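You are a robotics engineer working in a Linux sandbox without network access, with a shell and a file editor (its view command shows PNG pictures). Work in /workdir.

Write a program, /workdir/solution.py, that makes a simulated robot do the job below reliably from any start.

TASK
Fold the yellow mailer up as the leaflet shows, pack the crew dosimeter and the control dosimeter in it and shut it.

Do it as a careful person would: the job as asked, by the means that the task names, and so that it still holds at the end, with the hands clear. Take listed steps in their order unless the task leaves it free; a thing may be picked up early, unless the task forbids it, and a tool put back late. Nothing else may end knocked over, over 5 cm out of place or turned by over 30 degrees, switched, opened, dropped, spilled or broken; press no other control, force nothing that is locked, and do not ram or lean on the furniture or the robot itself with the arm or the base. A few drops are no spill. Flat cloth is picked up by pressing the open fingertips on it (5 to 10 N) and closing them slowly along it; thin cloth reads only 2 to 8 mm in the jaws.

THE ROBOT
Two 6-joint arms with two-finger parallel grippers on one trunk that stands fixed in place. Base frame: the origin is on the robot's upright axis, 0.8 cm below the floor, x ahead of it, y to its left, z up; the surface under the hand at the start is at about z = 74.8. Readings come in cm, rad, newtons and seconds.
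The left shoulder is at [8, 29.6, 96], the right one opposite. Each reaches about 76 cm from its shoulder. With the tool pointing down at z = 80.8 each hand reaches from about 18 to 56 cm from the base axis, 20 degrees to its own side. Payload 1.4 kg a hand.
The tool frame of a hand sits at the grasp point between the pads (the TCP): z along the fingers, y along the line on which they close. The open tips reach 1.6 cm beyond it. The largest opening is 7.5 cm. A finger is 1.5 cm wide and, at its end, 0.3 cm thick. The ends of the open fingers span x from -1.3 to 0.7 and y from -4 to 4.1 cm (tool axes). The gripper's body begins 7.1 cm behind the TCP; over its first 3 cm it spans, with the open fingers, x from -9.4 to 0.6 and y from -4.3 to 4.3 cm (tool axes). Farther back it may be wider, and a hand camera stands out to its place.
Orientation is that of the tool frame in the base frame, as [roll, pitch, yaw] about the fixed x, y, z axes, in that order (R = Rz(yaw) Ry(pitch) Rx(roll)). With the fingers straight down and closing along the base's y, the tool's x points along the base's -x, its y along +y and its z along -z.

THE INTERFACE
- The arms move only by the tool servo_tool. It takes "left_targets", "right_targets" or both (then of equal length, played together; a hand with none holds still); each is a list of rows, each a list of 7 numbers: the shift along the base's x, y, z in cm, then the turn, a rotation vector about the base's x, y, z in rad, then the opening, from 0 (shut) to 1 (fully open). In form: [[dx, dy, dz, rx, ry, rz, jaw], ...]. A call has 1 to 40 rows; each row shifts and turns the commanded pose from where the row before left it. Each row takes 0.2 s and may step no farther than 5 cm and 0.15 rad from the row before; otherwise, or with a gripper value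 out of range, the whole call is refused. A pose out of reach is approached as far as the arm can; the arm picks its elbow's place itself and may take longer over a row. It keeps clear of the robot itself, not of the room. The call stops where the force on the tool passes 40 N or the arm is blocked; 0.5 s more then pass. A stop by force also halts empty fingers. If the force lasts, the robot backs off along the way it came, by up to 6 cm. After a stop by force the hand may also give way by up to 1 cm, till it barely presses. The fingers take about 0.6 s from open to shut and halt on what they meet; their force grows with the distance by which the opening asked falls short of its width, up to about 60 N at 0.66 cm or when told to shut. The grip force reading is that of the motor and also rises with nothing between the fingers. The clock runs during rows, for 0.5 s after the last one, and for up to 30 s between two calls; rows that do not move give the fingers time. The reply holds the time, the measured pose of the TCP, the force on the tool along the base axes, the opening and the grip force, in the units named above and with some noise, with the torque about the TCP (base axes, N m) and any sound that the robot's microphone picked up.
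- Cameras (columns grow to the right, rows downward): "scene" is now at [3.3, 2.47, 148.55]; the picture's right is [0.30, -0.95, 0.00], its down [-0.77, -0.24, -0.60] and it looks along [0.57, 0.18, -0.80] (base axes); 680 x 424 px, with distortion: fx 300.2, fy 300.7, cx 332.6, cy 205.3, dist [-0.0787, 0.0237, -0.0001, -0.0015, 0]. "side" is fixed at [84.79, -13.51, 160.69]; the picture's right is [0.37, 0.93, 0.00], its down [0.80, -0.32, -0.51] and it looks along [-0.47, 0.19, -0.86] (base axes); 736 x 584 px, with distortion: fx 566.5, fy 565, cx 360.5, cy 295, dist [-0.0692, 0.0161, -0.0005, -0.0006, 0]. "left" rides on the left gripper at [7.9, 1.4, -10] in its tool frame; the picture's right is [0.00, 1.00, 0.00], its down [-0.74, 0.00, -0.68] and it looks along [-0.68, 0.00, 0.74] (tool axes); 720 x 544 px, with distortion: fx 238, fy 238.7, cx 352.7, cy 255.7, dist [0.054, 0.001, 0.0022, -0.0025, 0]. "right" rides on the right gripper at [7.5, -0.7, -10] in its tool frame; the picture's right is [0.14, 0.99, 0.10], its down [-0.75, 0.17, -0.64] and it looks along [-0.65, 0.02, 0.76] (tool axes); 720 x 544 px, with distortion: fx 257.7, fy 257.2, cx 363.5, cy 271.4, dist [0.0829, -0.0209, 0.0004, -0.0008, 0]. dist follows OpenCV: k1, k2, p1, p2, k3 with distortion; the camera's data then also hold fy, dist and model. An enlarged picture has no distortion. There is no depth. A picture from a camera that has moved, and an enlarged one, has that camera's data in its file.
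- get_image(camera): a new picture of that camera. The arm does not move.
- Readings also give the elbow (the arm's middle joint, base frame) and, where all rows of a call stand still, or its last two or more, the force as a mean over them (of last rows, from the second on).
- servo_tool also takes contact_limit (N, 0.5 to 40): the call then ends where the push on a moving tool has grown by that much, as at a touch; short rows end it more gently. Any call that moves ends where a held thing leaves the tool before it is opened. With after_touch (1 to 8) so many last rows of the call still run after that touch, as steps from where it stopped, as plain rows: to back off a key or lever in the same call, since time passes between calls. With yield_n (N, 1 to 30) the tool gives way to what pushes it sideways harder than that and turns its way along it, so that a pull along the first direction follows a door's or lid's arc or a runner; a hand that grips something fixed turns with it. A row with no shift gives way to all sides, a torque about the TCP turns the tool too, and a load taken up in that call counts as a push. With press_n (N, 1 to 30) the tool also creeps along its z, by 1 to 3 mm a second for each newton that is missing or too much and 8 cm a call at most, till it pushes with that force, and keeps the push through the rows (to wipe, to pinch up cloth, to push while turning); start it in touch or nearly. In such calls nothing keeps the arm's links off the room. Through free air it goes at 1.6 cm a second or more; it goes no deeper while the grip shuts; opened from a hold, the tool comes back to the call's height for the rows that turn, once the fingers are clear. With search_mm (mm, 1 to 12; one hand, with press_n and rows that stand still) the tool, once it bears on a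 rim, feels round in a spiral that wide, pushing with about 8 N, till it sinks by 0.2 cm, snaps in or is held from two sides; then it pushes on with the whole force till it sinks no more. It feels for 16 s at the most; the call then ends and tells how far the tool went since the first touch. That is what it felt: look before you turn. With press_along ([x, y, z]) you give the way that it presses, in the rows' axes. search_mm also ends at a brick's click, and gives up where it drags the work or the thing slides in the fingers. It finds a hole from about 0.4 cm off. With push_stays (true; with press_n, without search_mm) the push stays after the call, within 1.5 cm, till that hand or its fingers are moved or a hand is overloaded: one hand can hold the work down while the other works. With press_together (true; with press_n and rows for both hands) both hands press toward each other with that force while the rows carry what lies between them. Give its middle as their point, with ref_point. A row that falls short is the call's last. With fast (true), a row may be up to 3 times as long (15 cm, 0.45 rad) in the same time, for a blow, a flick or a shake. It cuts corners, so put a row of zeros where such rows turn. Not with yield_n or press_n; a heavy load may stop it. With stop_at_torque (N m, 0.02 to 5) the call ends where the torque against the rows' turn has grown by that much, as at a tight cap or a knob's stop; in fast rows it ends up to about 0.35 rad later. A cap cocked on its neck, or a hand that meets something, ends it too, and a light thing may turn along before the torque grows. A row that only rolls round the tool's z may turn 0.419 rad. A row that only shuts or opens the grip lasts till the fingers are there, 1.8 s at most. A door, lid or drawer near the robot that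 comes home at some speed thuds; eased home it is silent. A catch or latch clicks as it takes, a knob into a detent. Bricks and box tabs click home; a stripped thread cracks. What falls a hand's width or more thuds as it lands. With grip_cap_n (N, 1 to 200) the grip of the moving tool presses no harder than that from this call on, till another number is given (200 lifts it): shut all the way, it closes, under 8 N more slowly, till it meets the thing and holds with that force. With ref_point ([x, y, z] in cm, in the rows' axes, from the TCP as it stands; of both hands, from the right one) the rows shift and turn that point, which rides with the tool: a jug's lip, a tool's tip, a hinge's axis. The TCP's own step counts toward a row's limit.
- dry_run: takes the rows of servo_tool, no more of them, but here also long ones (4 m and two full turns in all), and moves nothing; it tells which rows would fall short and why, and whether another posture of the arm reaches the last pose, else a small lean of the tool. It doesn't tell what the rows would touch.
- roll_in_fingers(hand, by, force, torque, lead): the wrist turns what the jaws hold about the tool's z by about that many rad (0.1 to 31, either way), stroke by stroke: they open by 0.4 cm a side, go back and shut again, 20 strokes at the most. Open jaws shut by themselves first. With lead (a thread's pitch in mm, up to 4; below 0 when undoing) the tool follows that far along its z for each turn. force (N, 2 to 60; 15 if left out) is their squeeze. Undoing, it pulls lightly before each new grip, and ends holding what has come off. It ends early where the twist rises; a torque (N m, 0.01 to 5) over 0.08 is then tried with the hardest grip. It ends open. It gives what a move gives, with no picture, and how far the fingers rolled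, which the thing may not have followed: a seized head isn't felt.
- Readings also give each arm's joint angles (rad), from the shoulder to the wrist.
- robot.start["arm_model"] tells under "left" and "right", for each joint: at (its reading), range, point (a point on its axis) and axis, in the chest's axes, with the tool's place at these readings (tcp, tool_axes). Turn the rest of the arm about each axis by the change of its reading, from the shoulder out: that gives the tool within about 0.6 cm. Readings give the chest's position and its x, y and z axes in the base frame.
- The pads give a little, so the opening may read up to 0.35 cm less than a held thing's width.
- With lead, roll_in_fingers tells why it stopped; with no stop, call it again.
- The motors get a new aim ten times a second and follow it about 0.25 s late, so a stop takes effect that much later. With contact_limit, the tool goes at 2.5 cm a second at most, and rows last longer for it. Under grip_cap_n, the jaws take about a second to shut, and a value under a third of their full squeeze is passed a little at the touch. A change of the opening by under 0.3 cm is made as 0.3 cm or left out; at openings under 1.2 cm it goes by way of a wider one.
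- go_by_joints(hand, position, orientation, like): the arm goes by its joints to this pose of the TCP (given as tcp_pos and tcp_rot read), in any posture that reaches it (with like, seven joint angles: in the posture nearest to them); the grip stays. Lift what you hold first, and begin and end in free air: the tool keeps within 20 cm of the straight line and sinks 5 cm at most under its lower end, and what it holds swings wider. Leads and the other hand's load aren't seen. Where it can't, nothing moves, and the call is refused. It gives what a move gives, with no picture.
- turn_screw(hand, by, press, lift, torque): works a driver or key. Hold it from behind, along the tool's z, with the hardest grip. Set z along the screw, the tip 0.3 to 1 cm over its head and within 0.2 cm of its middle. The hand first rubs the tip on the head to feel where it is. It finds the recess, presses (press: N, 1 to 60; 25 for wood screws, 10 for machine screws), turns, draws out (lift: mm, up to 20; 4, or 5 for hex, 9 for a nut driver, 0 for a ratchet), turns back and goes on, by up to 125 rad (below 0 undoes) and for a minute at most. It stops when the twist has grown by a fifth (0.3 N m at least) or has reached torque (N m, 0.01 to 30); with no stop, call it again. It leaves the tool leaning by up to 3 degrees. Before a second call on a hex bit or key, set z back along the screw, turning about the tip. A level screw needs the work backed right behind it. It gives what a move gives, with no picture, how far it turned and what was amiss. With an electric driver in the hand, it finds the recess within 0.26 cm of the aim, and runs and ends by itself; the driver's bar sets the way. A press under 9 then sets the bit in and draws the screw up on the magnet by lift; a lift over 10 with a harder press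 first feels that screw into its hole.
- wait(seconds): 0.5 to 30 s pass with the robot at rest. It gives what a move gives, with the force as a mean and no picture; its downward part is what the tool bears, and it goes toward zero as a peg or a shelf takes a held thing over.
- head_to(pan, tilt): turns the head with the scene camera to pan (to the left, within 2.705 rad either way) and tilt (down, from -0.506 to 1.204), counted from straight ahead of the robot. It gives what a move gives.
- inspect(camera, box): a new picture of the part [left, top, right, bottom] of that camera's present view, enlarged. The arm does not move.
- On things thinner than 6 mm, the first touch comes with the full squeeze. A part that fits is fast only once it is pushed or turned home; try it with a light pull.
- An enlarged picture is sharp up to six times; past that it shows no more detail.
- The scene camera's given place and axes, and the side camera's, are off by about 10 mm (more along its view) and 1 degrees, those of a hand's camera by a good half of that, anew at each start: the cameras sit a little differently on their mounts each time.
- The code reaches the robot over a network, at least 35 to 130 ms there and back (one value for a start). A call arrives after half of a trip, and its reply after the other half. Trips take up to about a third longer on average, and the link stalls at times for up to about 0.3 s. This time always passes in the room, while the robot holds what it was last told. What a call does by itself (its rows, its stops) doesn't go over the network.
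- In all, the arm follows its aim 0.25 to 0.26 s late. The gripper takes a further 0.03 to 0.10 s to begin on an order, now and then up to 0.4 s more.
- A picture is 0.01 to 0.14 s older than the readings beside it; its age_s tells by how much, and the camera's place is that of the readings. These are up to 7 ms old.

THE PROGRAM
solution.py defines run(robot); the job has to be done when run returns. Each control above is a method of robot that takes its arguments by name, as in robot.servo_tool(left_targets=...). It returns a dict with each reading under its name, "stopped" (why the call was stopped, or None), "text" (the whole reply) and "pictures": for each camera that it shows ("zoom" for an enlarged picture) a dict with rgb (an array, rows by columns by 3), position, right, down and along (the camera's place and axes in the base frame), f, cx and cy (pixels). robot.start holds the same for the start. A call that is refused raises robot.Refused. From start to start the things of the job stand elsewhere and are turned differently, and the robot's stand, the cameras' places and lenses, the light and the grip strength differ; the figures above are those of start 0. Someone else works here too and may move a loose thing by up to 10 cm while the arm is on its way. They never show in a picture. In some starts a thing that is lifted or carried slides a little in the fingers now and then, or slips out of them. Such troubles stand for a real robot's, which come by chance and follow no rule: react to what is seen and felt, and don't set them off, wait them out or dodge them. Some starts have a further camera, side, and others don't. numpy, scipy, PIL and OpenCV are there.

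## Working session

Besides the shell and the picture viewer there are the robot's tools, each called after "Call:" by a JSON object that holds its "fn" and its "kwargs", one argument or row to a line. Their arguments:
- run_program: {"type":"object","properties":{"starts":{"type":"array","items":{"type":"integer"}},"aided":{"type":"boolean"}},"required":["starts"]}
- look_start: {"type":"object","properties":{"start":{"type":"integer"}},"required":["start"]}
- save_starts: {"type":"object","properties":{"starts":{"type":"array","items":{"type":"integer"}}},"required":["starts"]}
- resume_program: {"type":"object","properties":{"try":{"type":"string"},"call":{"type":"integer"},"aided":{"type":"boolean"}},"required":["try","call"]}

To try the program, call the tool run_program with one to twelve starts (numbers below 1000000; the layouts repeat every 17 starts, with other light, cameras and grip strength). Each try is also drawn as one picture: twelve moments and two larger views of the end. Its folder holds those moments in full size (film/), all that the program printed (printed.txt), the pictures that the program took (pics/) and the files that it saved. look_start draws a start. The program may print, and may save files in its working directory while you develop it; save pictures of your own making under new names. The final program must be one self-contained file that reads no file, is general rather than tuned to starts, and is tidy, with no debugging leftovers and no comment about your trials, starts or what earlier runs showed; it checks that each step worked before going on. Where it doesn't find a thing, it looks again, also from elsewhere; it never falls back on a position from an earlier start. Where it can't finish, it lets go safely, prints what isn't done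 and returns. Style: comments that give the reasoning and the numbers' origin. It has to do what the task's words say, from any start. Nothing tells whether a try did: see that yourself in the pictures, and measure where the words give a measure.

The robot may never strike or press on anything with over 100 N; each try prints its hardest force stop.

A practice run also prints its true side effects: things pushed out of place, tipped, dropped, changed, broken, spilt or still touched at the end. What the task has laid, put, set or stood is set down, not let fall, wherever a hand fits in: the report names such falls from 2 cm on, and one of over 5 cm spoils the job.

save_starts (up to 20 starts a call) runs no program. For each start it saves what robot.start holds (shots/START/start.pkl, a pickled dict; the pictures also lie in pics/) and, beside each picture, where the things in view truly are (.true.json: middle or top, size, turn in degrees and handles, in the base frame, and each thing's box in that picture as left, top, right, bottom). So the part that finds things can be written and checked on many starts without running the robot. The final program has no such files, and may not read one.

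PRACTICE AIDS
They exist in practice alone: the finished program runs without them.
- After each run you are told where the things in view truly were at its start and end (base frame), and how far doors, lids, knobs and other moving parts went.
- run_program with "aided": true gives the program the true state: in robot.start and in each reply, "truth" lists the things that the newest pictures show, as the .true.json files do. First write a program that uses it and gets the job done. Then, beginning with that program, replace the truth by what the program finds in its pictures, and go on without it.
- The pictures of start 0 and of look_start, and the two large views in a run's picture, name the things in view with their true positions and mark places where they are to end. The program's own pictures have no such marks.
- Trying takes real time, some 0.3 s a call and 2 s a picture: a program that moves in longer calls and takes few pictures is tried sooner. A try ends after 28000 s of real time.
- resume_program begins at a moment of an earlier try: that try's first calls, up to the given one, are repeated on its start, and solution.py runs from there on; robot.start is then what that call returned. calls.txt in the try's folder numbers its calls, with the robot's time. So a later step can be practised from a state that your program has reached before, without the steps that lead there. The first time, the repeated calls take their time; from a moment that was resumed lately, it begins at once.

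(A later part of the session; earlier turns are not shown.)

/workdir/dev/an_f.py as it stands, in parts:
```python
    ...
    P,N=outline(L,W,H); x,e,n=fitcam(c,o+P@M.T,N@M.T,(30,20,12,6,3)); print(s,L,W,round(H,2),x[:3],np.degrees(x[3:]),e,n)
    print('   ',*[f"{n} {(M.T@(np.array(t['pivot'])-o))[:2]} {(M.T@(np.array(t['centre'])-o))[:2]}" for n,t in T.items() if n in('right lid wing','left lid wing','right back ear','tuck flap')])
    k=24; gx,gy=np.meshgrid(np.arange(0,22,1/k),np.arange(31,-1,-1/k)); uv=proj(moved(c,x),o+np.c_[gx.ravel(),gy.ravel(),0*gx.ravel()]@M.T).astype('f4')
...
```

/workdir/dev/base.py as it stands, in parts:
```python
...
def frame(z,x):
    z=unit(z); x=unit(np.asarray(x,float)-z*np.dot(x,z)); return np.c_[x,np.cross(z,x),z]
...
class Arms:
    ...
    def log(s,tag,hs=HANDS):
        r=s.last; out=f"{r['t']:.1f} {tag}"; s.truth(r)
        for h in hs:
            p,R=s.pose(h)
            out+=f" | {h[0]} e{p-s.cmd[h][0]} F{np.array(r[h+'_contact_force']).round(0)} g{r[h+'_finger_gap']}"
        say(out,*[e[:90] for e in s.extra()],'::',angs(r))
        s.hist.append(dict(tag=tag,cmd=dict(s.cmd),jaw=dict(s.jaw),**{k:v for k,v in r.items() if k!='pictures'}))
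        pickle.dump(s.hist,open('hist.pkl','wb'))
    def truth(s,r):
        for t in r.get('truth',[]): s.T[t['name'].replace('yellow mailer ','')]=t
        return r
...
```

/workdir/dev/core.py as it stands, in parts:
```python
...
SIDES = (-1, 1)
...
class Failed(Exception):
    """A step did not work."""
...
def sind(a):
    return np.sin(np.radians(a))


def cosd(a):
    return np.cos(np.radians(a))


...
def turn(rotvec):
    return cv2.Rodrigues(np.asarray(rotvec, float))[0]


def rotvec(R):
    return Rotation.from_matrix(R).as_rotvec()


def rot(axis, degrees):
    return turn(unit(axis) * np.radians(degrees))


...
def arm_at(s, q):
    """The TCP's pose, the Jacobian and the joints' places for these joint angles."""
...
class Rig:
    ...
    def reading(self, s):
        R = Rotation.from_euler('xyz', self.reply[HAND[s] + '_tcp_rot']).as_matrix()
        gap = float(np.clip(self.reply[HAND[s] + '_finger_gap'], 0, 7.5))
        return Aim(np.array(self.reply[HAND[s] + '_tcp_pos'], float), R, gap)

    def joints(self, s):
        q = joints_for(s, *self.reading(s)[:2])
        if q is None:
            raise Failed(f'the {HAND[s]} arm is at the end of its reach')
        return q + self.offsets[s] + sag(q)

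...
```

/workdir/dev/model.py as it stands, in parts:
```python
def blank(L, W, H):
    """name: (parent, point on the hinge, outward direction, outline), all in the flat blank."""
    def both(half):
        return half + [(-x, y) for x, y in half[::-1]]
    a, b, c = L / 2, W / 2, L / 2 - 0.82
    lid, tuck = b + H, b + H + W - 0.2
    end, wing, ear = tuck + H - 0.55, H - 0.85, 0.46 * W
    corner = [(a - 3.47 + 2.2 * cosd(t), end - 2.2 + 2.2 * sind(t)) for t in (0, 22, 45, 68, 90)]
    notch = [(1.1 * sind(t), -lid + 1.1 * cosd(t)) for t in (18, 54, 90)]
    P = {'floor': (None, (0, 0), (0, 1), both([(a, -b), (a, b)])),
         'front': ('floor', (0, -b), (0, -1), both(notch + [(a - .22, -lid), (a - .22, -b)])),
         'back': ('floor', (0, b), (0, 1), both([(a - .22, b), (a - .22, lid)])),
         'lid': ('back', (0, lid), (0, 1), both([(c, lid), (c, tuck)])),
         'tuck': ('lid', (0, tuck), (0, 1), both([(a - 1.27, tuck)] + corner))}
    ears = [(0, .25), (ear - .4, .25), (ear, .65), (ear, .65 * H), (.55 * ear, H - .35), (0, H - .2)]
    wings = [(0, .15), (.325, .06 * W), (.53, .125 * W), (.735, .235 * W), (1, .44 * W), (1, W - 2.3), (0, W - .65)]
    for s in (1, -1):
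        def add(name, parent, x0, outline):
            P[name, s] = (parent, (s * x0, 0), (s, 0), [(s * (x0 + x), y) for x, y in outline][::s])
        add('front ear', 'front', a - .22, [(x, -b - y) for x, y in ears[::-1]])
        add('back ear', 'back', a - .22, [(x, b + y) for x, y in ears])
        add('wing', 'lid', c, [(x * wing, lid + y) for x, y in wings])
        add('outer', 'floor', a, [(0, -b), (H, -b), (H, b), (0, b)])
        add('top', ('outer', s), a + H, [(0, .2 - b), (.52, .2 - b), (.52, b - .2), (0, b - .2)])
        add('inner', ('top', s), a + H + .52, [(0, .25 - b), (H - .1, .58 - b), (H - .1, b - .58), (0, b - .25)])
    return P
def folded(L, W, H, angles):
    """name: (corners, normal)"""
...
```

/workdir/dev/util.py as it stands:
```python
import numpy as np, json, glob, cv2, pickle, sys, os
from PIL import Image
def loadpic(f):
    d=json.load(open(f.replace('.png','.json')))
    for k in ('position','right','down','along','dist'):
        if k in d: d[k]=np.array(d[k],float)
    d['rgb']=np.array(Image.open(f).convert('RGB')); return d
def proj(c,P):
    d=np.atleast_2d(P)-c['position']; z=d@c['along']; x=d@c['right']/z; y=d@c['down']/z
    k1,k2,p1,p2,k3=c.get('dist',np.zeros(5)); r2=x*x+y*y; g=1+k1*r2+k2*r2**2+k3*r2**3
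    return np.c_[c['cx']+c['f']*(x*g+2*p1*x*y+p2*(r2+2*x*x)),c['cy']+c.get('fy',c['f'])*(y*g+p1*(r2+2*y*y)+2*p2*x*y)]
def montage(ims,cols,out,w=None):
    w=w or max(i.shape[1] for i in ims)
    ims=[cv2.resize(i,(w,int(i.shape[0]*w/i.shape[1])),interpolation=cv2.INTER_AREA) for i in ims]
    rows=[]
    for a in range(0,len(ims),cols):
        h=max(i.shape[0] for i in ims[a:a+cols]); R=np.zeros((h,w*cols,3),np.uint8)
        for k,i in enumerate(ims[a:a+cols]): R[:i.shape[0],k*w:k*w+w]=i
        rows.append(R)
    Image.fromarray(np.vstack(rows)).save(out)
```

View /tmp/a.png

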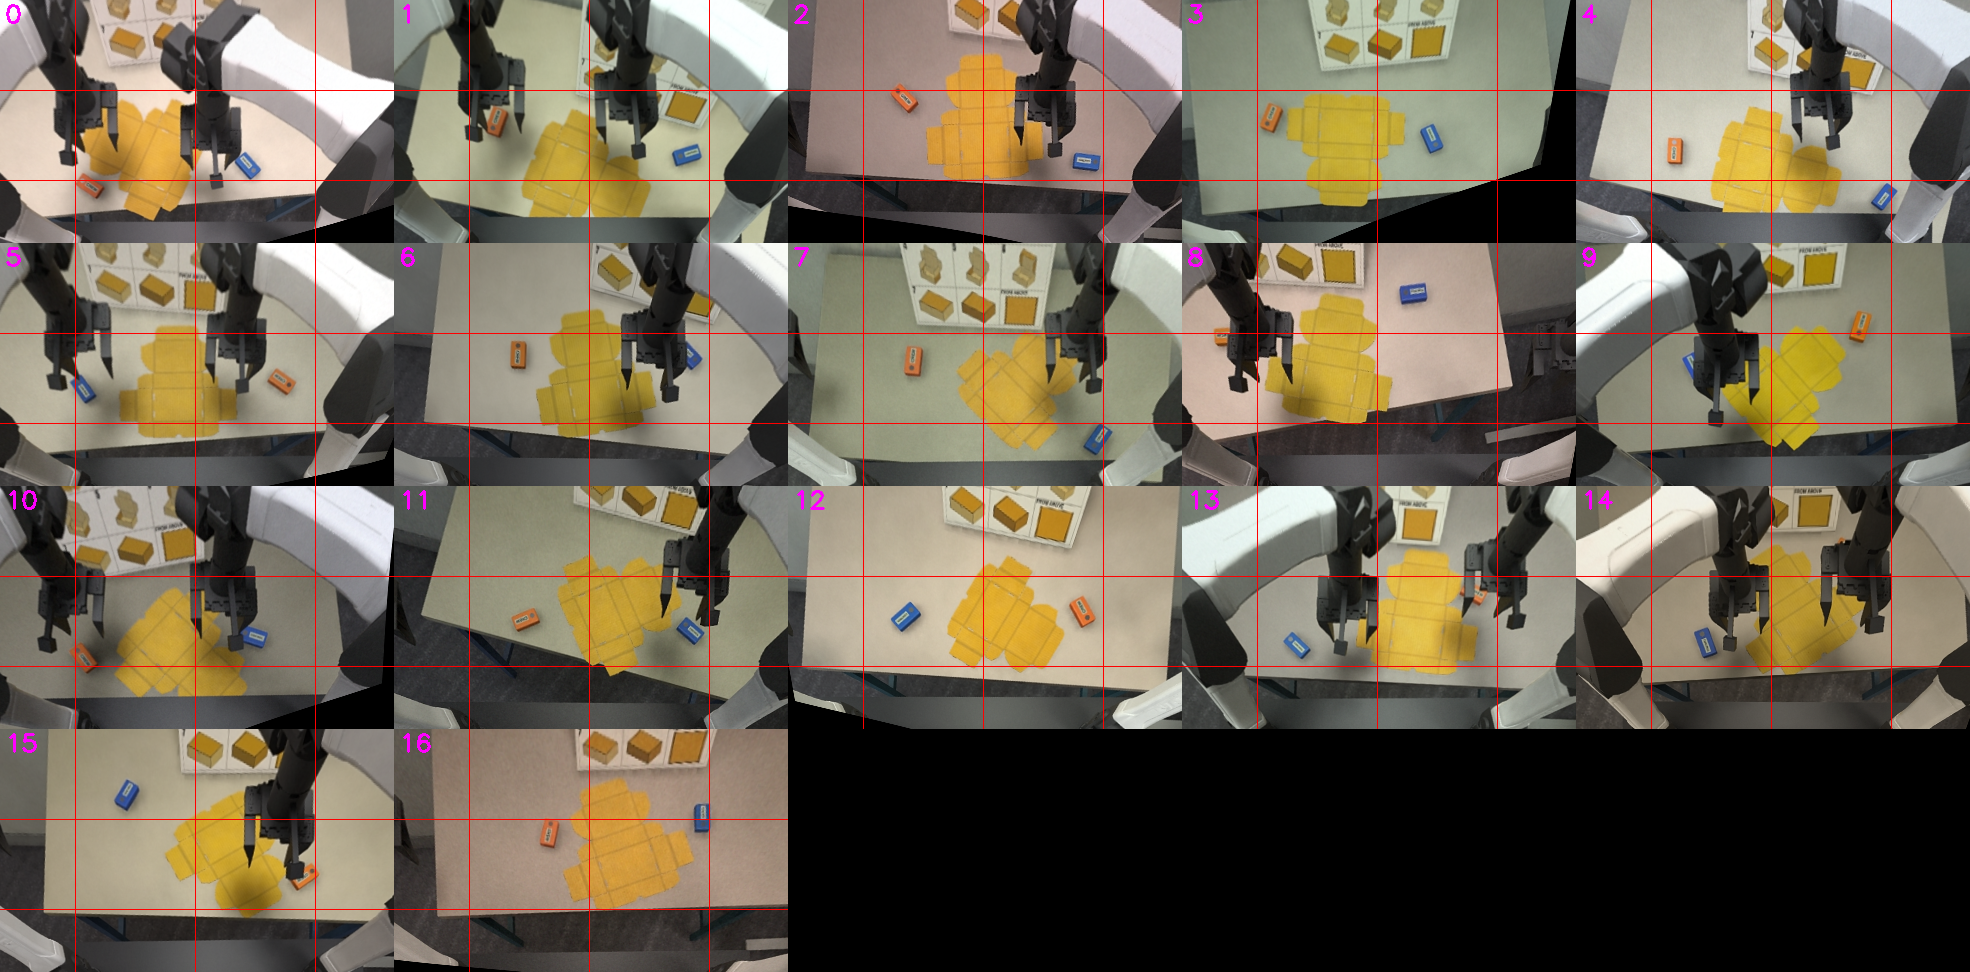

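```bash
cd /workdir/dev; cat > see.py <<'E'
# ---------------------------------------------------------------- the mailer's shape

def blank(L, W, H):
    """The flat blank of a mailer L long, W deep and H high, in the proportions that its pictures show.

    x runs to the mailer's right and y toward its lid, from the middle of its floor. Each panel
    has the panel that it hangs on, a point on that crease, the way out from there, and its outline.
    """
    def both(half):
        return half + [(-x, y) for x, y in half[::-1]]

    a, b, c = L / 2, W / 2, L / 2 - 0.82
    lid, tuck = b + H, b + H + W - 0.2
    end, ear = tuck + H - 0.55, 0.46 * W
    corner = [(a - 3.47 + 2.2 * cosd(t), end - 2.2 + 2.2 * sind(t)) for t in (0, 22, 45, 68, 90)]
    notch = [(1.1 * sind(t), -lid + 1.1 * cosd(t)) for t in (18, 54, 90)]
    panels = {'floor': (None, (0, 0), (0, 1), both([(a, -b), (a, b)])),
              'front': ('floor', (0, -b), (0, -1), both(notch + [(a - .22, -lid), (a - .22, -b)])),
              'back': ('floor', (0, b), (0, 1), both([(a - .22, b), (a - .22, lid)])),
              'lid': ('back', (0, lid), (0, 1), both([(c, lid), (c, tuck)])),
              'tuck': ('lid', (0, tuck), (0, 1), both([(a - 1.27, tuck)] + corner))}
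    ears = [(0, .25), (ear - .4, .25), (ear, .65), (ear, .65 * H), (.55 * ear, H - .35), (0, H - .2)]
    wing = [(0, .15), (.325, .06 * W), (.53, .125 * W), (.735, .235 * W), (1, .44 * W), (1, W - 2.3), (0, W - .65)]
    for s in SIDES:
        for name, parent, x0, outline in (
                ('front ear', 'front', a - .22, [(x, -b - y) for x, y in ears]),
                ('back ear', 'back', a - .22, [(x, b + y) for x, y in ears]),
                ('wing', 'lid', c, [(x * (H - .85), lid + y) for x, y in wing]),
                ('outer', 'floor', a, [(0, -b), (H, -b), (H, b), (0, b)]),
                ('top', ('outer', s), a + H, [(0, .2 - b), (.52, .2 - b), (.52, b - .2), (0, b - .2)]),
                ('inner', ('top', s), a + H + .52, [(0, .25 - b), (H - .1, .58 - b), (H - .1, b - .58), (0, b - .25)])):
            panels[name, s] = (parent, (s * x0, 0), (s, 0), [(s * (x0 + x), y) for x, y in outline])
    return panels


def corners(state):
    """Each panel's corners in the base frame. The state holds the sizes L, W, H, the floor's place x, y, z, its
    yaw, its tilt about the back crease, and under each panel's name the angle by which that one is folded."""
    R = rot(Z, state['yaw'])
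    tilted = R @ rot(X, -state.get('tilt', 0))
    frames = {None: (tilted, [state[k] for k in 'xyz'] + (R - tilted)[:, 1] * state['W'] / 2)}
    result = {}
    for name, (parent, crease, way, outline) in blank(state['L'], state['W'], state['H']).items():
        R0, t0 = frames[parent]
        R = R0 @ rot((way[1], -way[0], 0), state[name]) if name in state else R0
        frames[name] = R, t0 + (R0 - R)[:, :2] @ crease
        result[name] = np.array(outline) @ R[:, :2].T + frames[name][1]
    return result


# ---------------------------------------------------------------- seeing

class View:
    """A picture with its camera. The rows of axes are the picture's right, its down and the way that it looks."""

    def __init__(self, picture):
        self.rgb = np.asarray(picture['rgb'], np.uint8)
        self.pos = np.array(picture['position'], float)
        self.axes = Rotation.from_matrix([picture[k] for k in ('right', 'down', 'along')]).as_matrix()
        self.focal = np.array([picture['f'], picture.get('fy', picture['f'])])
        self.centre = np.array([picture['cx'], picture['cy']])
        self.dist = np.array(picture.get('dist', np.zeros(5)), float)
        self.size = np.array(self.rgb.shape[1::-1])
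        self.hidden = np.zeros(self.rgb.shape[:2], np.uint8)
        self.doubt = (1.5, 1.5)  # cm and degrees by which the camera may be off
        # The share of red and green that blue lacks: the same on lit and on shaded card.
        red, green, blue = np.moveaxis(cv2.GaussianBlur(self.rgb.astype('f4'), (0, 0), 0.8), 2, 0)
        self.yellow = (np.minimum(red, green) - blue) / (np.minimum(red, green) + 15)

    def shifted(self, shift):
        return self.pos + shift[:3], self.axes @ turn(np.radians(shift[3:])).T

    def project(self, points, shift=np.zeros(6)):
        """Pixels of points, and whether each is near enough to the axis (within 66 degrees) for the lens's model."""
        pos, axes = self.shifted(shift)
        x, y, z = axes @ (np.atleast_2d(points) - pos).T
        depth = np.maximum(z, 0.45 * np.hypot(x, y) + 1e-6)
        x, y = x / depth, y / depth
        k1, k2, p1, p2, k3 = self.dist
        r2 = x * x + y * y
        gain = 1 + r2 * (k1 + r2 * (k2 + r2 * k3)) + 2 * (p1 * y + p2 * x)
        return self.centre + self.focal * np.c_[x * gain + p2 * r2, y * gain + p1 * r2], z >= depth

    def sample(self, image, pixels, mode=cv2.INTER_LINEAR):
        pixels = np.clip(pixels, -9, 9999).astype('f4').reshape(len(pixels), -1, 2)
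        return cv2.remap(image, pixels[..., 0], pixels[..., 1], mode).squeeze()

    def hide(self, shapes):
        """Marks what these convex shapes (the robot's parts) may cover."""
        for points in shapes:
            pixels, seen = self.project(points)
            if seen.sum() > 2:
                cv2.fillConvexPoly(self.hidden, cv2.convexHull(pixels[seen].astype('i4')), 1)
        self.hidden = cv2.dilate(self.hidden, np.ones((9, 9)))

    def rim(self, panels):
        """Points on the card's outline against the background, as weights on its corners, with their pixels,
        their outward normals in the picture and their panels' names."""
        points = np.vstack(list(panels.values()))
        cover, found, first = np.zeros_like(self.hidden), [], 0
        for name, ring in panels.items():
            counts = 1 + (np.linalg.norm(np.roll(ring, -1, 0) - ring, axis=1) / 0.45).astype(int)
            edge = np.repeat(np.arange(len(ring)), counts)
            share = np.concatenate([(np.arange(n) + .5) / n for n in counts])[:, None]
            start, end = np.eye(len(points))[first + edge], np.eye(len(points))[first + (edge + 1) % len(ring)]
            weights = start + share * (end - start)
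            pixels, seen = self.project(weights @ points)
            along = self.project((weights + 1e-3 * (end - start)) @ points)[0] - pixels
            cv2.fillPoly(cover, [np.round(self.project((weights - .5 / counts[edge, None] * (end - start)) @ points)[0]).astype('i4')], 1)
            normals = along[:, ::-1] * [-1, 1] / (np.linalg.norm(along, axis=1)[:, None] + 1e-12)
            found.append((weights[seen], pixels[seen], normals[seen], np.full(seen.sum(), len(found))))
            first += len(ring)
        weights, pixels, normals, owners = (np.concatenate(part) for part in zip(*found))
        if len(pixels) < 2:
            return weights[:0], pixels[:0], normals[:0], owners[:0]
        near = self.sample(cover, pixels[:, None] + normals[:, None] * np.c_[[-5, -2.5, 2.5, 5]], cv2.INTER_NEAREST).astype(int)
        side = (near @ [1, 1, -1, -1] / 2).astype(int)
        keep = ((side != 0) & (self.sample(self.hidden, pixels, cv2.INTER_NEAREST) == 0)
                & (np.minimum(pixels, self.size - pixels).min(1) > 6))
        return weights[keep], pixels[keep], (normals * side[:, None])[keep], owners[keep]

    def edges(self, pixels, normals, reach):
        """Where, within reach pixels along each normal, yellow ends; and whether it does so clearly."""
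        steps = np.arange(-reach - 1.5, reach + 1.6, 0.5)
        probes = np.clip(pixels[:, None] + normals[:, None] * steps[:, None], 0, self.size - 1)
        profile = self.sample(self.yellow, probes).reshape(len(pixels), -1)
        drop, steps = profile[:, :-6] - profile[:, 6:], steps[3:-3]
        drop *= self.sample(self.hidden, probes[:, 3:-3], cv2.INTER_NEAREST).reshape(drop.shape) == 0
        best = (np.minimum(drop, 0.25 + 0.2 * drop) * (1 - 0.3 * abs(steps) / reach)).argmax(1)
        peak = drop[np.arange(len(drop)), best][:, None]
        weight = np.maximum(drop - 0.6 * peak, 1e-9) * (abs(steps - steps[best, None]) < 3)
        return pixels + normals * (weight @ steps / weight.sum(1))[:, None], peak[:, 0] > 0.13

    def support(self, state, within=1.5):
        """For each panel: on how many of its outline's points the picture agrees, and how many are in view."""
        panels = corners(state)
        _, pixels, normals, owners = self.rim(panels)
        hits = np.zeros(0, bool)
        if len(pixels):
            found, clear = self.edges(pixels, normals, within + 2)
            hits = clear & (np.linalg.norm(found - pixels, axis=1) < within)
        return {name: np.array([hits[owners == i].sum(), (owners == i).sum()]) for i, name in enumerate(panels)}


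def fit(views, state, doubts, reaches):
    """Draws the model's outline onto the card's edges in the views, searching less far each round.

    doubts names the entries of the state that may change, and by about how much.
    The cameras give way too, as far as their own doubt allows. Returns the new state and the cameras' shifts.
    """
    names = list(doubts)
    sigma = np.concatenate([list(doubts.values())] + [np.repeat(view.doubt, 3) for view in views])
    cameras = [(view.pos, view.axes) for view in views]

    def unpack(x):
        x = x * sigma
        return {**state, **{k: state.get(k, 0) + d for k, d in zip(names, x)}}, x[len(names):].reshape(-1, 6)

    def misses(points, shifts):
        return np.concatenate([np.zeros(0)] + [((views[i].project(weights @ points, shifts[i])[0] - found) * normals).sum(1)
                                               for i, weights, found, normals in matches])

    x = np.zeros(len(sigma))
    for reach in reaches:
        now, shifts = unpack(x)
        panels, matches = corners(now), []
        for i, view in enumerate(views):
            view.pos, view.axes = view.shifted(shifts[i])
            weights, pixels, normals, _ = view.rim(panels)
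            if len(pixels):
                found, clear = view.edges(pixels, normals, reach)
                matches.append((i, weights[clear], found[clear], normals[clear]))
            view.pos, view.axes = cameras[i]
        for _ in range(3):
            points = np.vstack(list(corners(unpack(x)[0]).values()))
            miss, slopes = misses(points, unpack(x)[1]), []
            for k, step in enumerate(1e-3 * np.eye(len(x))):
                now, shifts = unpack(x + step)
                slopes.append(1e3 * (misses(np.vstack(list(corners(now).values())) if k < len(names) else points, shifts) - miss))
            # Edges far from the model count less and less: they belong to something else.
            slopes, weight = np.array(slopes), 0.25 / (max(0.7, reach / 4) ** 2 + miss ** 2)
            x -= np.linalg.solve(slopes * weight @ slopes.T + np.eye(len(x)), slopes @ (weight * miss) + x)
    return unpack(x)


CELL = 0.4
PLAN = np.dstack(np.meshgrid(np.arange(0, 96, CELL), np.arange(-72, 72, CELL), indexing='ij'))  # x, y of a map of the table


def from_above(view, image, z):
    """An image of the view, drawn on the map as if all in it lay at the height z."""
    points = np.c_[PLAN.reshape(-1, 2), np.full(PLAN.size // 2, z)]
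    return view.sample(image, view.project(points)[0].reshape(PLAN.shape))


def footprint(state):
    """The cells of the map that the card covers."""
    cover = np.zeros(PLAN.shape[:2], np.uint8)
    for ring in corners(state).values():
        cv2.fillPoly(cover, [np.round((ring[:, :2] - PLAN[0, 0])[:, ::-1] / CELL).astype('i4')], 1)
    return cover


def find_blank(view, z):
    """Slides and turns a blank of middling size over the map till it covers most yellow and least else."""
    yellow = from_above(view, view.yellow, z)
    card = np.sort(yellow.ravel())[-int(400 / CELL ** 2)]  # half the blank's area is yellower than this
    votes = np.clip((yellow / card - 0.7) * 6, -1, 1).astype('f4')
    guesses = []
    for yaw in range(-180, 180, 6):
        state = dict(L=17.2, W=11.9, H=5.2, x=48., y=0., z=z, yaw=yaw)
        stencil = footprint(state)[40:200, 100:260].astype('f4')
        stencil -= 0.7 * cv2.GaussianBlur(stencil, (0, 0), 5) * (stencil == 0)
        score = cv2.filter2D(votes, -1, stencil, borderType=cv2.BORDER_CONSTANT)
        x, y = PLAN[np.unravel_index(score.argmax(), score.shape)]
        guesses.append((score.max(), {**state, 'x': x, 'y': y}))
    peaks = [g for g, a, b in zip(guesses, guesses[1:] + guesses, guesses[-1:] + guesses) if g[0] >= max(a[0], b[0])]
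    return [state for _, state in sorted(peaks, key=lambda g: -g[0])[:4]]


def find_table(view, state):
    """The bare table: the even surface that borders on the blank, out to the first sharp edges."""
    shade = np.log(cv2.GaussianBlur(view.rgb.astype('f4'), (0, 0), 1.2) + 10)
    slope = np.hypot(*np.gradient(shade, axis=(0, 1))).max(2)
    even = from_above(view, (slope < 0.018).astype(np.uint8), state['z'])
    cover = footprint(state)
    _, labels = cv2.connectedComponents(cv2.erode(even * (1 - cover), np.ones((5, 5))), connectivity=4)
    border = labels[cv2.dilate(cover, np.ones((19, 19))) > 0]
    shade = from_above(view, shade, state['z'])
    parts = [labels == k for k in np.argsort(-np.bincount(border))[:len(set(border))] if k]
    usual = np.median(shade[parts[0]], axis=0)
    bare = sum(part for part in parts if np.abs(np.median(shade[part], axis=0) - usual).max() < 0.3)
    return cv2.dilate(bare.astype(np.uint8), np.ones((9, 9)))


def find_dosimeter(view, state, name):
    """The middle, the long side's yaw and the size of the orange (crew) or the blue (control) dosimeter."""
    red, green, blue = np.moveaxis(cv2.GaussianBlur(view.rgb.astype('f4'), (0, 0), 0.8) + 8, 2, 0)
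    return None

E
cat > /tmp/t.py <<'E'
import sys,time; sys.path.insert(0,'/workdir/dev')
from util import *
exec(open('/workdir/dev/core.py').read()); exec(open('/workdir/dev/see.py').read())
np.set_printoptions(precision=2,suppress=True,linewidth=200)
ims=[]
for d in sorted(glob.glob('/workdir/runs/015*')+glob.glob('/workdir/runs/050*')):
    T=json.load(open(d+'/truth.json')); v=View(loadpic(sorted(glob.glob(d+'/pics/*scene.png'))[1])); t=time.time()
    res=[]
    for g in find_blank(v,74):
        st,sh=fit([v],g,dict(x=3,y=3,yaw=6,L=1.5,W=1,H=.5),(10,8,5,3,2)); c=v.pos,v.axes; v.pos,v.axes=v.shifted(sh[0]); res.append((sum(v.support(st,1).values()),st)); v.pos,v.axes=c
    st=max(res,key=lambda r:r[0][0])[1]; m=T['yellow mailer']
    print(d[-10:],[list(r[0].tolist()) for r in res],np.array([st[k] for k in('x','y','yaw','L','W')])-[*m['centre'][:2],m['yaw'],*m['size'][:2]],round(time.time()-t,1))
    im=from_above(v,v.rgb,74).copy(); tb=find_table(v,st); cv2.drawContours(im,cv2.findContours(tb,1,1)[0],-1,(0,0,255)); ims.append(im[::-1,::-1])
montage(ims,3,'/tmp/a.png',540)
for s in range(17):
    c=loadpic(f'/workdir/shots/{s}/pics/000_scene.png'); T=json.load(open(f'/workdir/shots/{s}/pics/000_scene.true.json'))['things']; o=f'{s:2d}'
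    for t in T:
        if t['name'] in('yellow mailer','crew dosimeter','control dosimeter'):
            l,u,r,b=t['box']; p=c['rgb'][u:b,l:r].reshape(-1,3).astype(float)+8
            k={'y':(p[:,1]-p[:,2])/p[:,1],'cr':p[:,0]/p[:,1],'co':p[:,2]/p[:,0]}[t['name'][:2].strip('e')]; q=p[k>np.percentile(k,75)].mean(0)
            o+=f" {t['name'][:4]} {q[0]:.0f} {q[1]/q[0]:.2f} {q[2]/q[0]:.2f}"
    print(o)
E
python3 /tmp/t.py
```

```text
015_start0 [[307, 335], [56, 335], [61, 333]] [-2.15  0.52 -0.27 -0.18 -0.08] 0.4
015_start1 [[278, 356], [37, 337], [37, 338]] [0.21 0.9  0.27 0.04 0.15] 0.4
15_start12 [[331, 337], [48, 338], [42, 329], [63, 369]] [1.19 0.63 0.24 0.2  0.1 ] 0.4
015_start2 [[347, 347], [37, 341], [48, 350]] [ 1.71 -1.08 -1.45  0.15  0.17] 0.4
015_start3 [[336, 341], [47, 345], [48, 352]] [0.87 1.48 0.33 0.22 0.5 ] 0.4
015_start7 [[333, 335], [49, 339], [48, 330], [75, 322]] [-0.22 -0.04  0.08 -0.18 -0.12] 0.4
050_start2 [[350, 350], [39, 346], [39, 339]] [ 1.46 -1.12 -1.43  0.15  0.14] 0.4
050_start3 [[338, 346], [46, 347], [42, 341]] [1.22 1.61 0.31 0.21 0.51] 0.4
050_start7 [[331, 334], [48, 338], [45, 332], [95, 333]] [-0.02  0.11  0.1  -0.13 -0.08] 0.5
 0 yell 225 0.75 0.31 crew 169 0.54 0.37 cont 76 1.46 2.33
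 1 yell 200 0.85 0.31 crew 148 0.59 0.33 cont 58 1.70 2.71
 2 yell 227 0.73 0.28 crew 200 0.51 0.30 cont 62 1.55 2.62
 3 yell 205 0.88 0.28 crew 179 0.62 0.31 cont 61 1.67 2.75
 4 yell 235 0.84 0.31 crew 204 0.59 0.31 cont 60 1.62 2.91
 5 yell 201 0.83 0.34 crew 175 0.62 0.36 cont 58 1.40 2.28
 6 yell 167 0.86 0.30 crew 157 0.61 0.28 cont 61 1.36 2.28
 7 yell 209 0.82 0.32 crew 185 0.58 0.33 cont 50 1.69 2.67
 8 yell 184 0.83 0.28 crew 182 0.61 0.27 cont 62 1.29 2.39
 9 yell 182 0.88 0.17 crew 187 0.58 0.14 cont 61 1.47 2.84
10 yell 199 0.81 0.31 crew 145 0.57 0.32 cont 56 1.46 2.53
11 yell 201 0.81 0.28 crew 175 0.59 0.31 cont 51 1.55 2.55
12 yell 232 0.78 0.23 crew 213 0.53 0.26 cont 56 1.75 2.89
13 yell 225 0.83 0.33 crew 173 0.63 0.41 cont 67 1.61 2.46
14 yell 170 0.82 0.27 crew 141 0.62 0.31 cont 61 1.32 2.15
15 yell 208 0.81 0.24 crew 197 0.59 0.29 cont 56 1.45 2.60
16 yell 216 0.74 0.30 crew 188 0.54 0.33 cont 61 1.44 2.20
```

View /tmp/a.png

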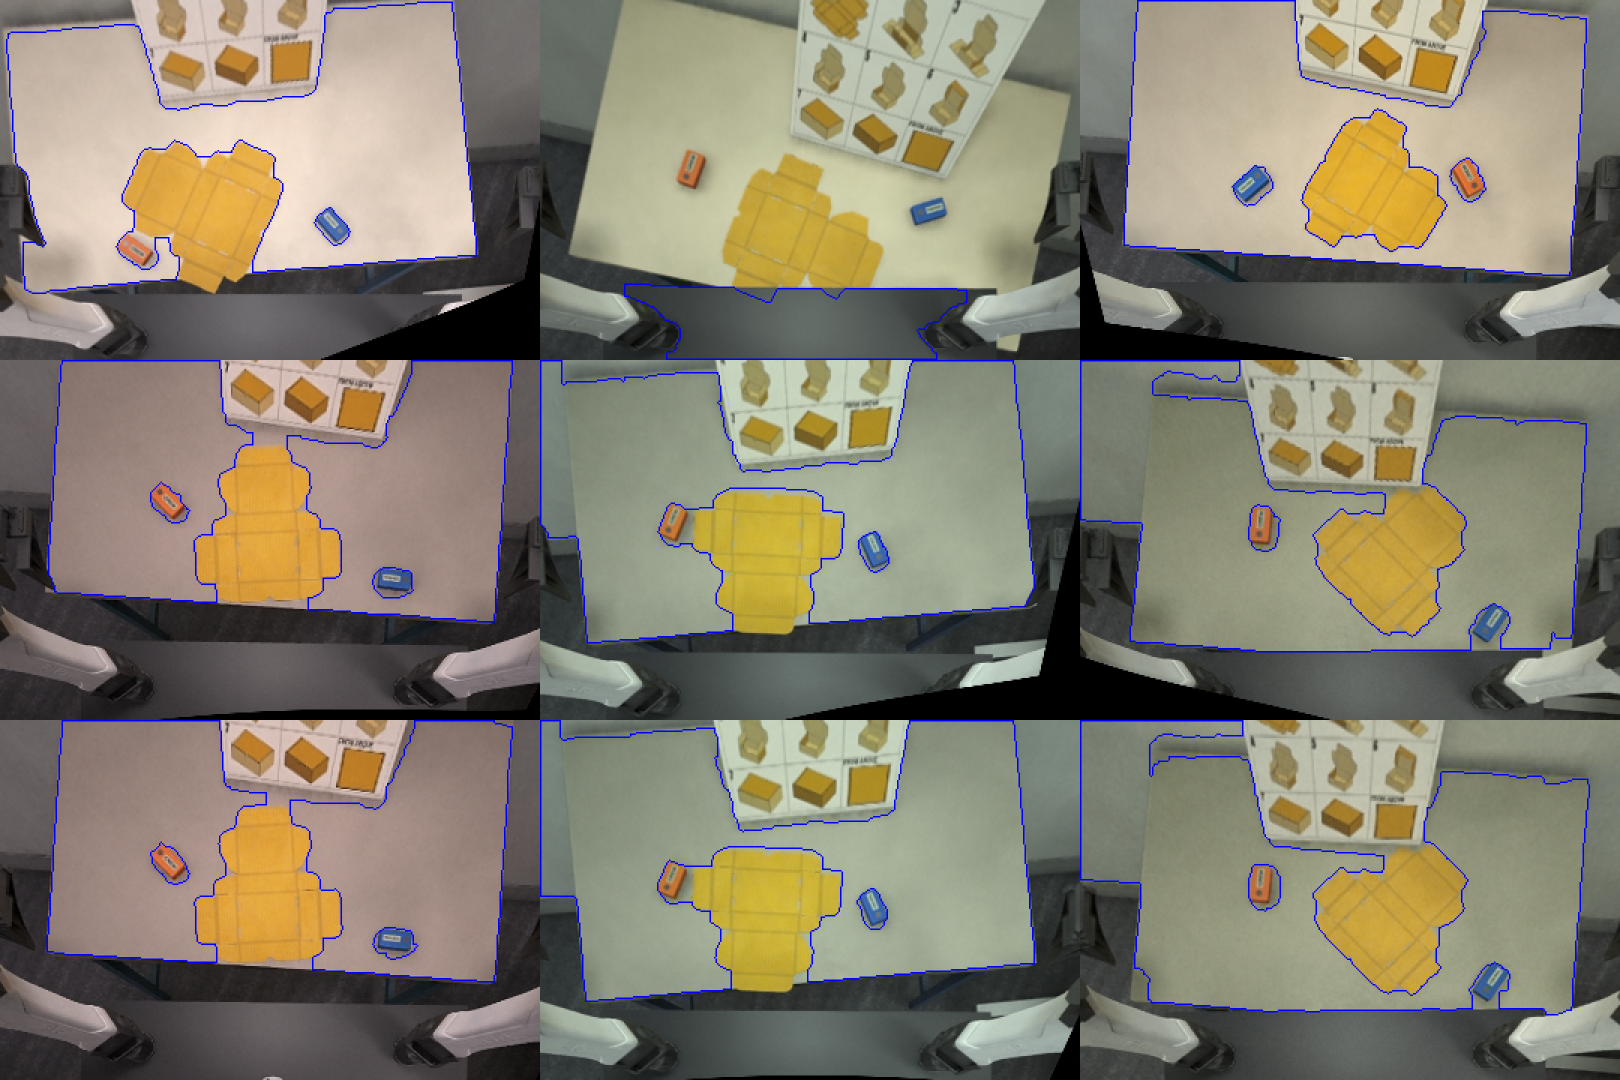

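```bash
cd /workdir/dev; python3 - <<'E'
s=open('see.py').read()
i=s.index('def find_table')
s=s[:i]+'''def find_table(view, state):
    """The bare table on the map: the even surface that borders on the blank, out to the first sharp edges."""
    shade = np.log(cv2.GaussianBlur(view.rgb.astype('f4'), (0, 0), 1.2) + 10)
    slope = from_above(view, np.hypot(*np.gradient(shade, axis=(0, 1))).max(2), state['z'])
    shade, cover = from_above(view, shade, state['z']), footprint(state)
    free = (cover == 0) & (PLAN[..., 0] > BEAM + 3) & (shade[..., 0] > 0)
    border = free & (cv2.dilate(cover, np.ones((19, 19))) > 0)
    even = free & (slope < max(0.018, 2.5 * np.percentile(slope[border], 25)))
    labels = cv2.connectedComponents(cv2.erode(even.astype(np.uint8), np.ones((5, 5))), connectivity=4)[1]
    names, counts = np.unique(labels[border & (labels > 0)], return_counts=True)
    if not len(names):
        raise Failed('the table is not seen')
    usual = np.median(shade[labels == names[counts.argmax()]], axis=0)
    alike = [k for k in names if abs(np.median(shade[labels == k], axis=0) - usual).max() < 0.3]
    return cv2.dilate(np.isin(labels, alike).astype(np.uint8), np.ones((9, 9)))


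def find_dosimeter(view, name, table, card_hue):
    """The orange (crew) or the blue (control) dosimeter, on a table at that height; None if it is not in the view."""
    red, green, blue = np.moveaxis(cv2.GaussianBlur(view.rgb.astype('f4'), (0, 0), 0.7) + 8, 2, 0)
    if name == 'crew':  # in any light its green / red is about 0.7 of the card's
        colour = np.minimum(0.85 - green / red / card_hue, 0.6 - blue / red)
    else:
        colour = np.minimum(0.62 - red / blue, 0.85 - green / blue)
    found = []
    for ring in cv2.findContours((colour > 0).astype(np.uint8), cv2.RETR_EXTERNAL, cv2.CHAIN_APPROX_NONE)[0]:
        rays = np.c_[cv2.undistortPoints((ring - view.centre) / view.focal, np.eye(3), view.dist)[:, 0], np.ones(len(ring))] @ view.axes
        if len(ring) < 30 or rays[:, 2].max() > -0.2:
            continue
        # Cast on the plane through its middle, a brick's outline is its plan, smeared evenly along the line of sight.
        flat = (view.pos + rays * (table + THICK / 2 - view.pos[2]) / rays[:, 2:])[:, :2].astype('f4')
        middle, sides, yaw = cv2.minAreaRect(flat)
        smear = rot(Z, -yaw) @ rays.mean(0) * THICK / rays[:, 2].mean()
        a, b = np.array(sides) - abs(smear[:2])
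        inside = cv2.drawContours(np.zeros(colour.shape, np.uint8), [ring], 0, 1, -1) > 0
        if 6 < max(a, b) < 11 and 3 < min(a, b) < 6.6 and cv2.contourArea(flat) > 0.7 * np.prod(sides):
            found.append((np.percentile(colour[inside], 70), Brick(np.array([*middle, table]), yaw + 90 * (b > a), max(a, b), min(a, b))))
    strength, brick = max(found, key=lambda f: f[0], default=(0, None))
    return brick if strength > 0.07 else None

'''
s=s.replace("CELL = 0.4\n","BEAM = 17  # the robot's own shoulder beam ends here, a hand above the table\nTHICK = 1.8  # a dosimeter's height\nBrick = namedtuple('Brick', 'foot yaw length width')\nCELL = 0.4\n")
open('see.py','w').write(s)
E
cat > eyes.py <<'E'
def hand_shapes(s, q, gap):
    """Convex lumps of points that hold an arm's fingers, palm, motor, camera and links."""
    pos, R, _, places = arm_at(s, q)
    lumps = [[(x, side * (gap / 2 + y), z) for x, z, thick in ((.7, 1.7, .3), (-.6, 1.7, .3), (.7, -1, .8), (.7, -6, 2.7), (-9, -6, 2.7))
              for y in (0, thick)] for side in SIDES]
    lumps += [list(product((-10, -5, .8), (-5, 0, 5), (-5.5, -9))), list(product((-8.5, -1), (-3, 3), (-9, -20))),
              list(product((-2, 10.5), (-2, 2), (-10, -13.5)))]
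    cube = np.array(list(product((-4, 4), repeat=3)))
    return [pos + np.array(lump) @ R.T for lump in lumps] + [np.r_[a + cube, b + cube] for a, b in zip(places[1:4], places[2:])]


class Eyes:
    """Takes pictures whose cameras' places are corrected, and learns these corrections and the joints' offsets."""

    def __init__(self, rig):
        self.rig, self.robot = rig, rig.robot
        self.mounts = {s: np.zeros(6) for s in SIDES}
        self.head, self.whole = np.zeros(6), None
        self.trusted = False

    def finish(self, view, own=None):
        for s in SIDES:
            view.hide(hand_shapes(s, self.rig.joints(s), self.rig.reading(s).gap)[:3 if s == own else None])
        return view

    def scene(self, point=None, radius=0):
        """The head camera's whole picture, or an enlarged one of what lies within radius of a point."""
        if point is None:
            picture = self.whole = self.robot.get_image(camera='scene')['pictures']['scene']
        else:
            whole = View(self.whole)
            middle = np.clip(whole.project(point, self.head)[0][0], 0, whole.size)
            half = radius * whole.focal / np.linalg.norm(point - whole.pos)
            box = np.r_[np.maximum(middle - half, 0), np.minimum(middle + half, whole.size)]
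            picture = self.robot.inspect(camera='scene', box=box.astype(int).tolist())['pictures']['zoom']
        view = View(picture)
        view.pos, view.axes = view.shifted(self.head)
        if self.trusted:
            view.doubt = (0.1, 0.05)
        return self.finish(view)

    def hand(self, s):
        self.rig.reply = self.robot.get_image(camera=HAND[s])
        view, read = View(self.rig.reply['pictures'][HAND[s]]), self.rig.reading(s)
        view.arm = s, self.rig.joints(s) - self.rig.offsets[s], read.rot.T @ (view.pos - read.pos), view.axes @ read.rot
        view.pos, view.axes = self.camera(view.arm, self.rig.offsets[s], self.mounts[s])
        view.doubt = (0.2, 0.4) if self.trusted else (2, 3)
        return self.finish(view, s)

    @staticmethod
    def camera(arm, offsets, mount):
        s, q, place, axes = arm
        pos, R = arm_at(s, q + offsets)[:2]
        return pos + R @ (place + mount[:3]), axes @ (R @ turn(np.radians(mount[3:]))).T

    @staticmethod
    def resect(view, state):
        """Where the camera truly stood, in the frame of the flat blank that it shows; None if that is not clear."""
        start, tries = (view.pos, view.axes), []
        for nod in (0, 0), (5, 0), (-5, 0), (0, 5), (0, -5), (7, 7), (7, -7), (-7, 7), (-7, -7):
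            view.pos, view.axes = view.shifted(np.r_[0, 0, 0, nod @ view.axes[:2]])
            for reaches in (30, 22, 14), (8, 4, 2):
                view.pos, view.axes = view.shifted(fit([view], state, {}, reaches)[1][0])
            hits, seen = sum(view.support(state).values())
            tries.append((hits, seen, view.pos, view.axes))
            view.pos, view.axes = start
            if hits > max(60, 0.75 * seen):
                break
        hits, seen, pos, axes = max(tries, key=lambda t: t[0])
        R = rot(Z, state['yaw'])
        return (R.T @ (pos - [state[k] for k in 'xyz']), axes @ R) if hits > max(60, 0.55 * seen) else None

    def calibrate(self, state, scene, sightings):
        """Finds the joints' offsets, the cameras' mounts, and the blank's true place and scale, that together explain
        where the cameras stood over the blank. scene and sightings pair views with their resections."""
        # What to expect of each unknown: the blank's x, y, z, yaw and scale, then each arm's offsets and mount.
        sigma = np.r_[3, 3, 2, 3, 0.03, np.tile(np.r_[np.radians([1, 1.5, 1.5, 2, 1.5, 1]), [0.6] * 6], 2)]

        def unpack(x):
            x = x * sigma
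            R = rot(Z, state['yaw'] + x[3])
            return x, dict(zip(SIDES, x[5:].reshape(2, 2, 6))), lambda pos, axes: (
                x[:3] + [state[k] for k in 'xyz'] + (1 + x[4]) * R @ pos, axes @ R.T)

        def head(placed):
            pos, axes = placed(*scene[1])
            return np.r_[pos - scene[0].pos, np.degrees(rotvec(axes.T @ scene[0].axes))]

        def misses(x):
            _, arms, placed = unpack(x)
            rows = [x, head(placed) / 1.5]
            for view, resection in sightings:
                (pos, axes), (true_pos, true_axes) = self.camera(view.arm, *arms[view.arm[0]]), placed(*resection)
                # Compared 15 cm ahead of the lens, where the fingertips are; the joints' play leaves 0.17 cm and 0.3 degrees.
                rows += [(pos + 15 * axes[2] - true_pos - 15 * true_axes[2]) / 0.17, np.degrees(rotvec(axes.T @ true_axes)) / 0.3]
            return np.concatenate(rows)

        x, arms, placed = unpack(least_squares(misses, np.zeros(len(sigma)), loss='soft_l1', f_scale=2.5, xtol=1e-4).x)
        for s in SIDES:
            self.rig.offsets[s], self.mounts[s] = arms[s]
        self.head = head(placed)
        return {**{k: state[k] + d for k, d in zip(('x', 'y', 'z', 'yaw'), x)}, **{k: state[k] * (1 + x[4]) for k in 'LWH'}}

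E
python3 -c "
import pickle
D=pickle.load(open('/workdir/runs/050_start3/shots.pkl','rb')); print([k for k in D[0]]); print(D[0]['text'][:300])"
```

```text
['h', 'tag', 'cam', 'cmd', 'stopped', 'text', 'taken', 'last']
taken
```

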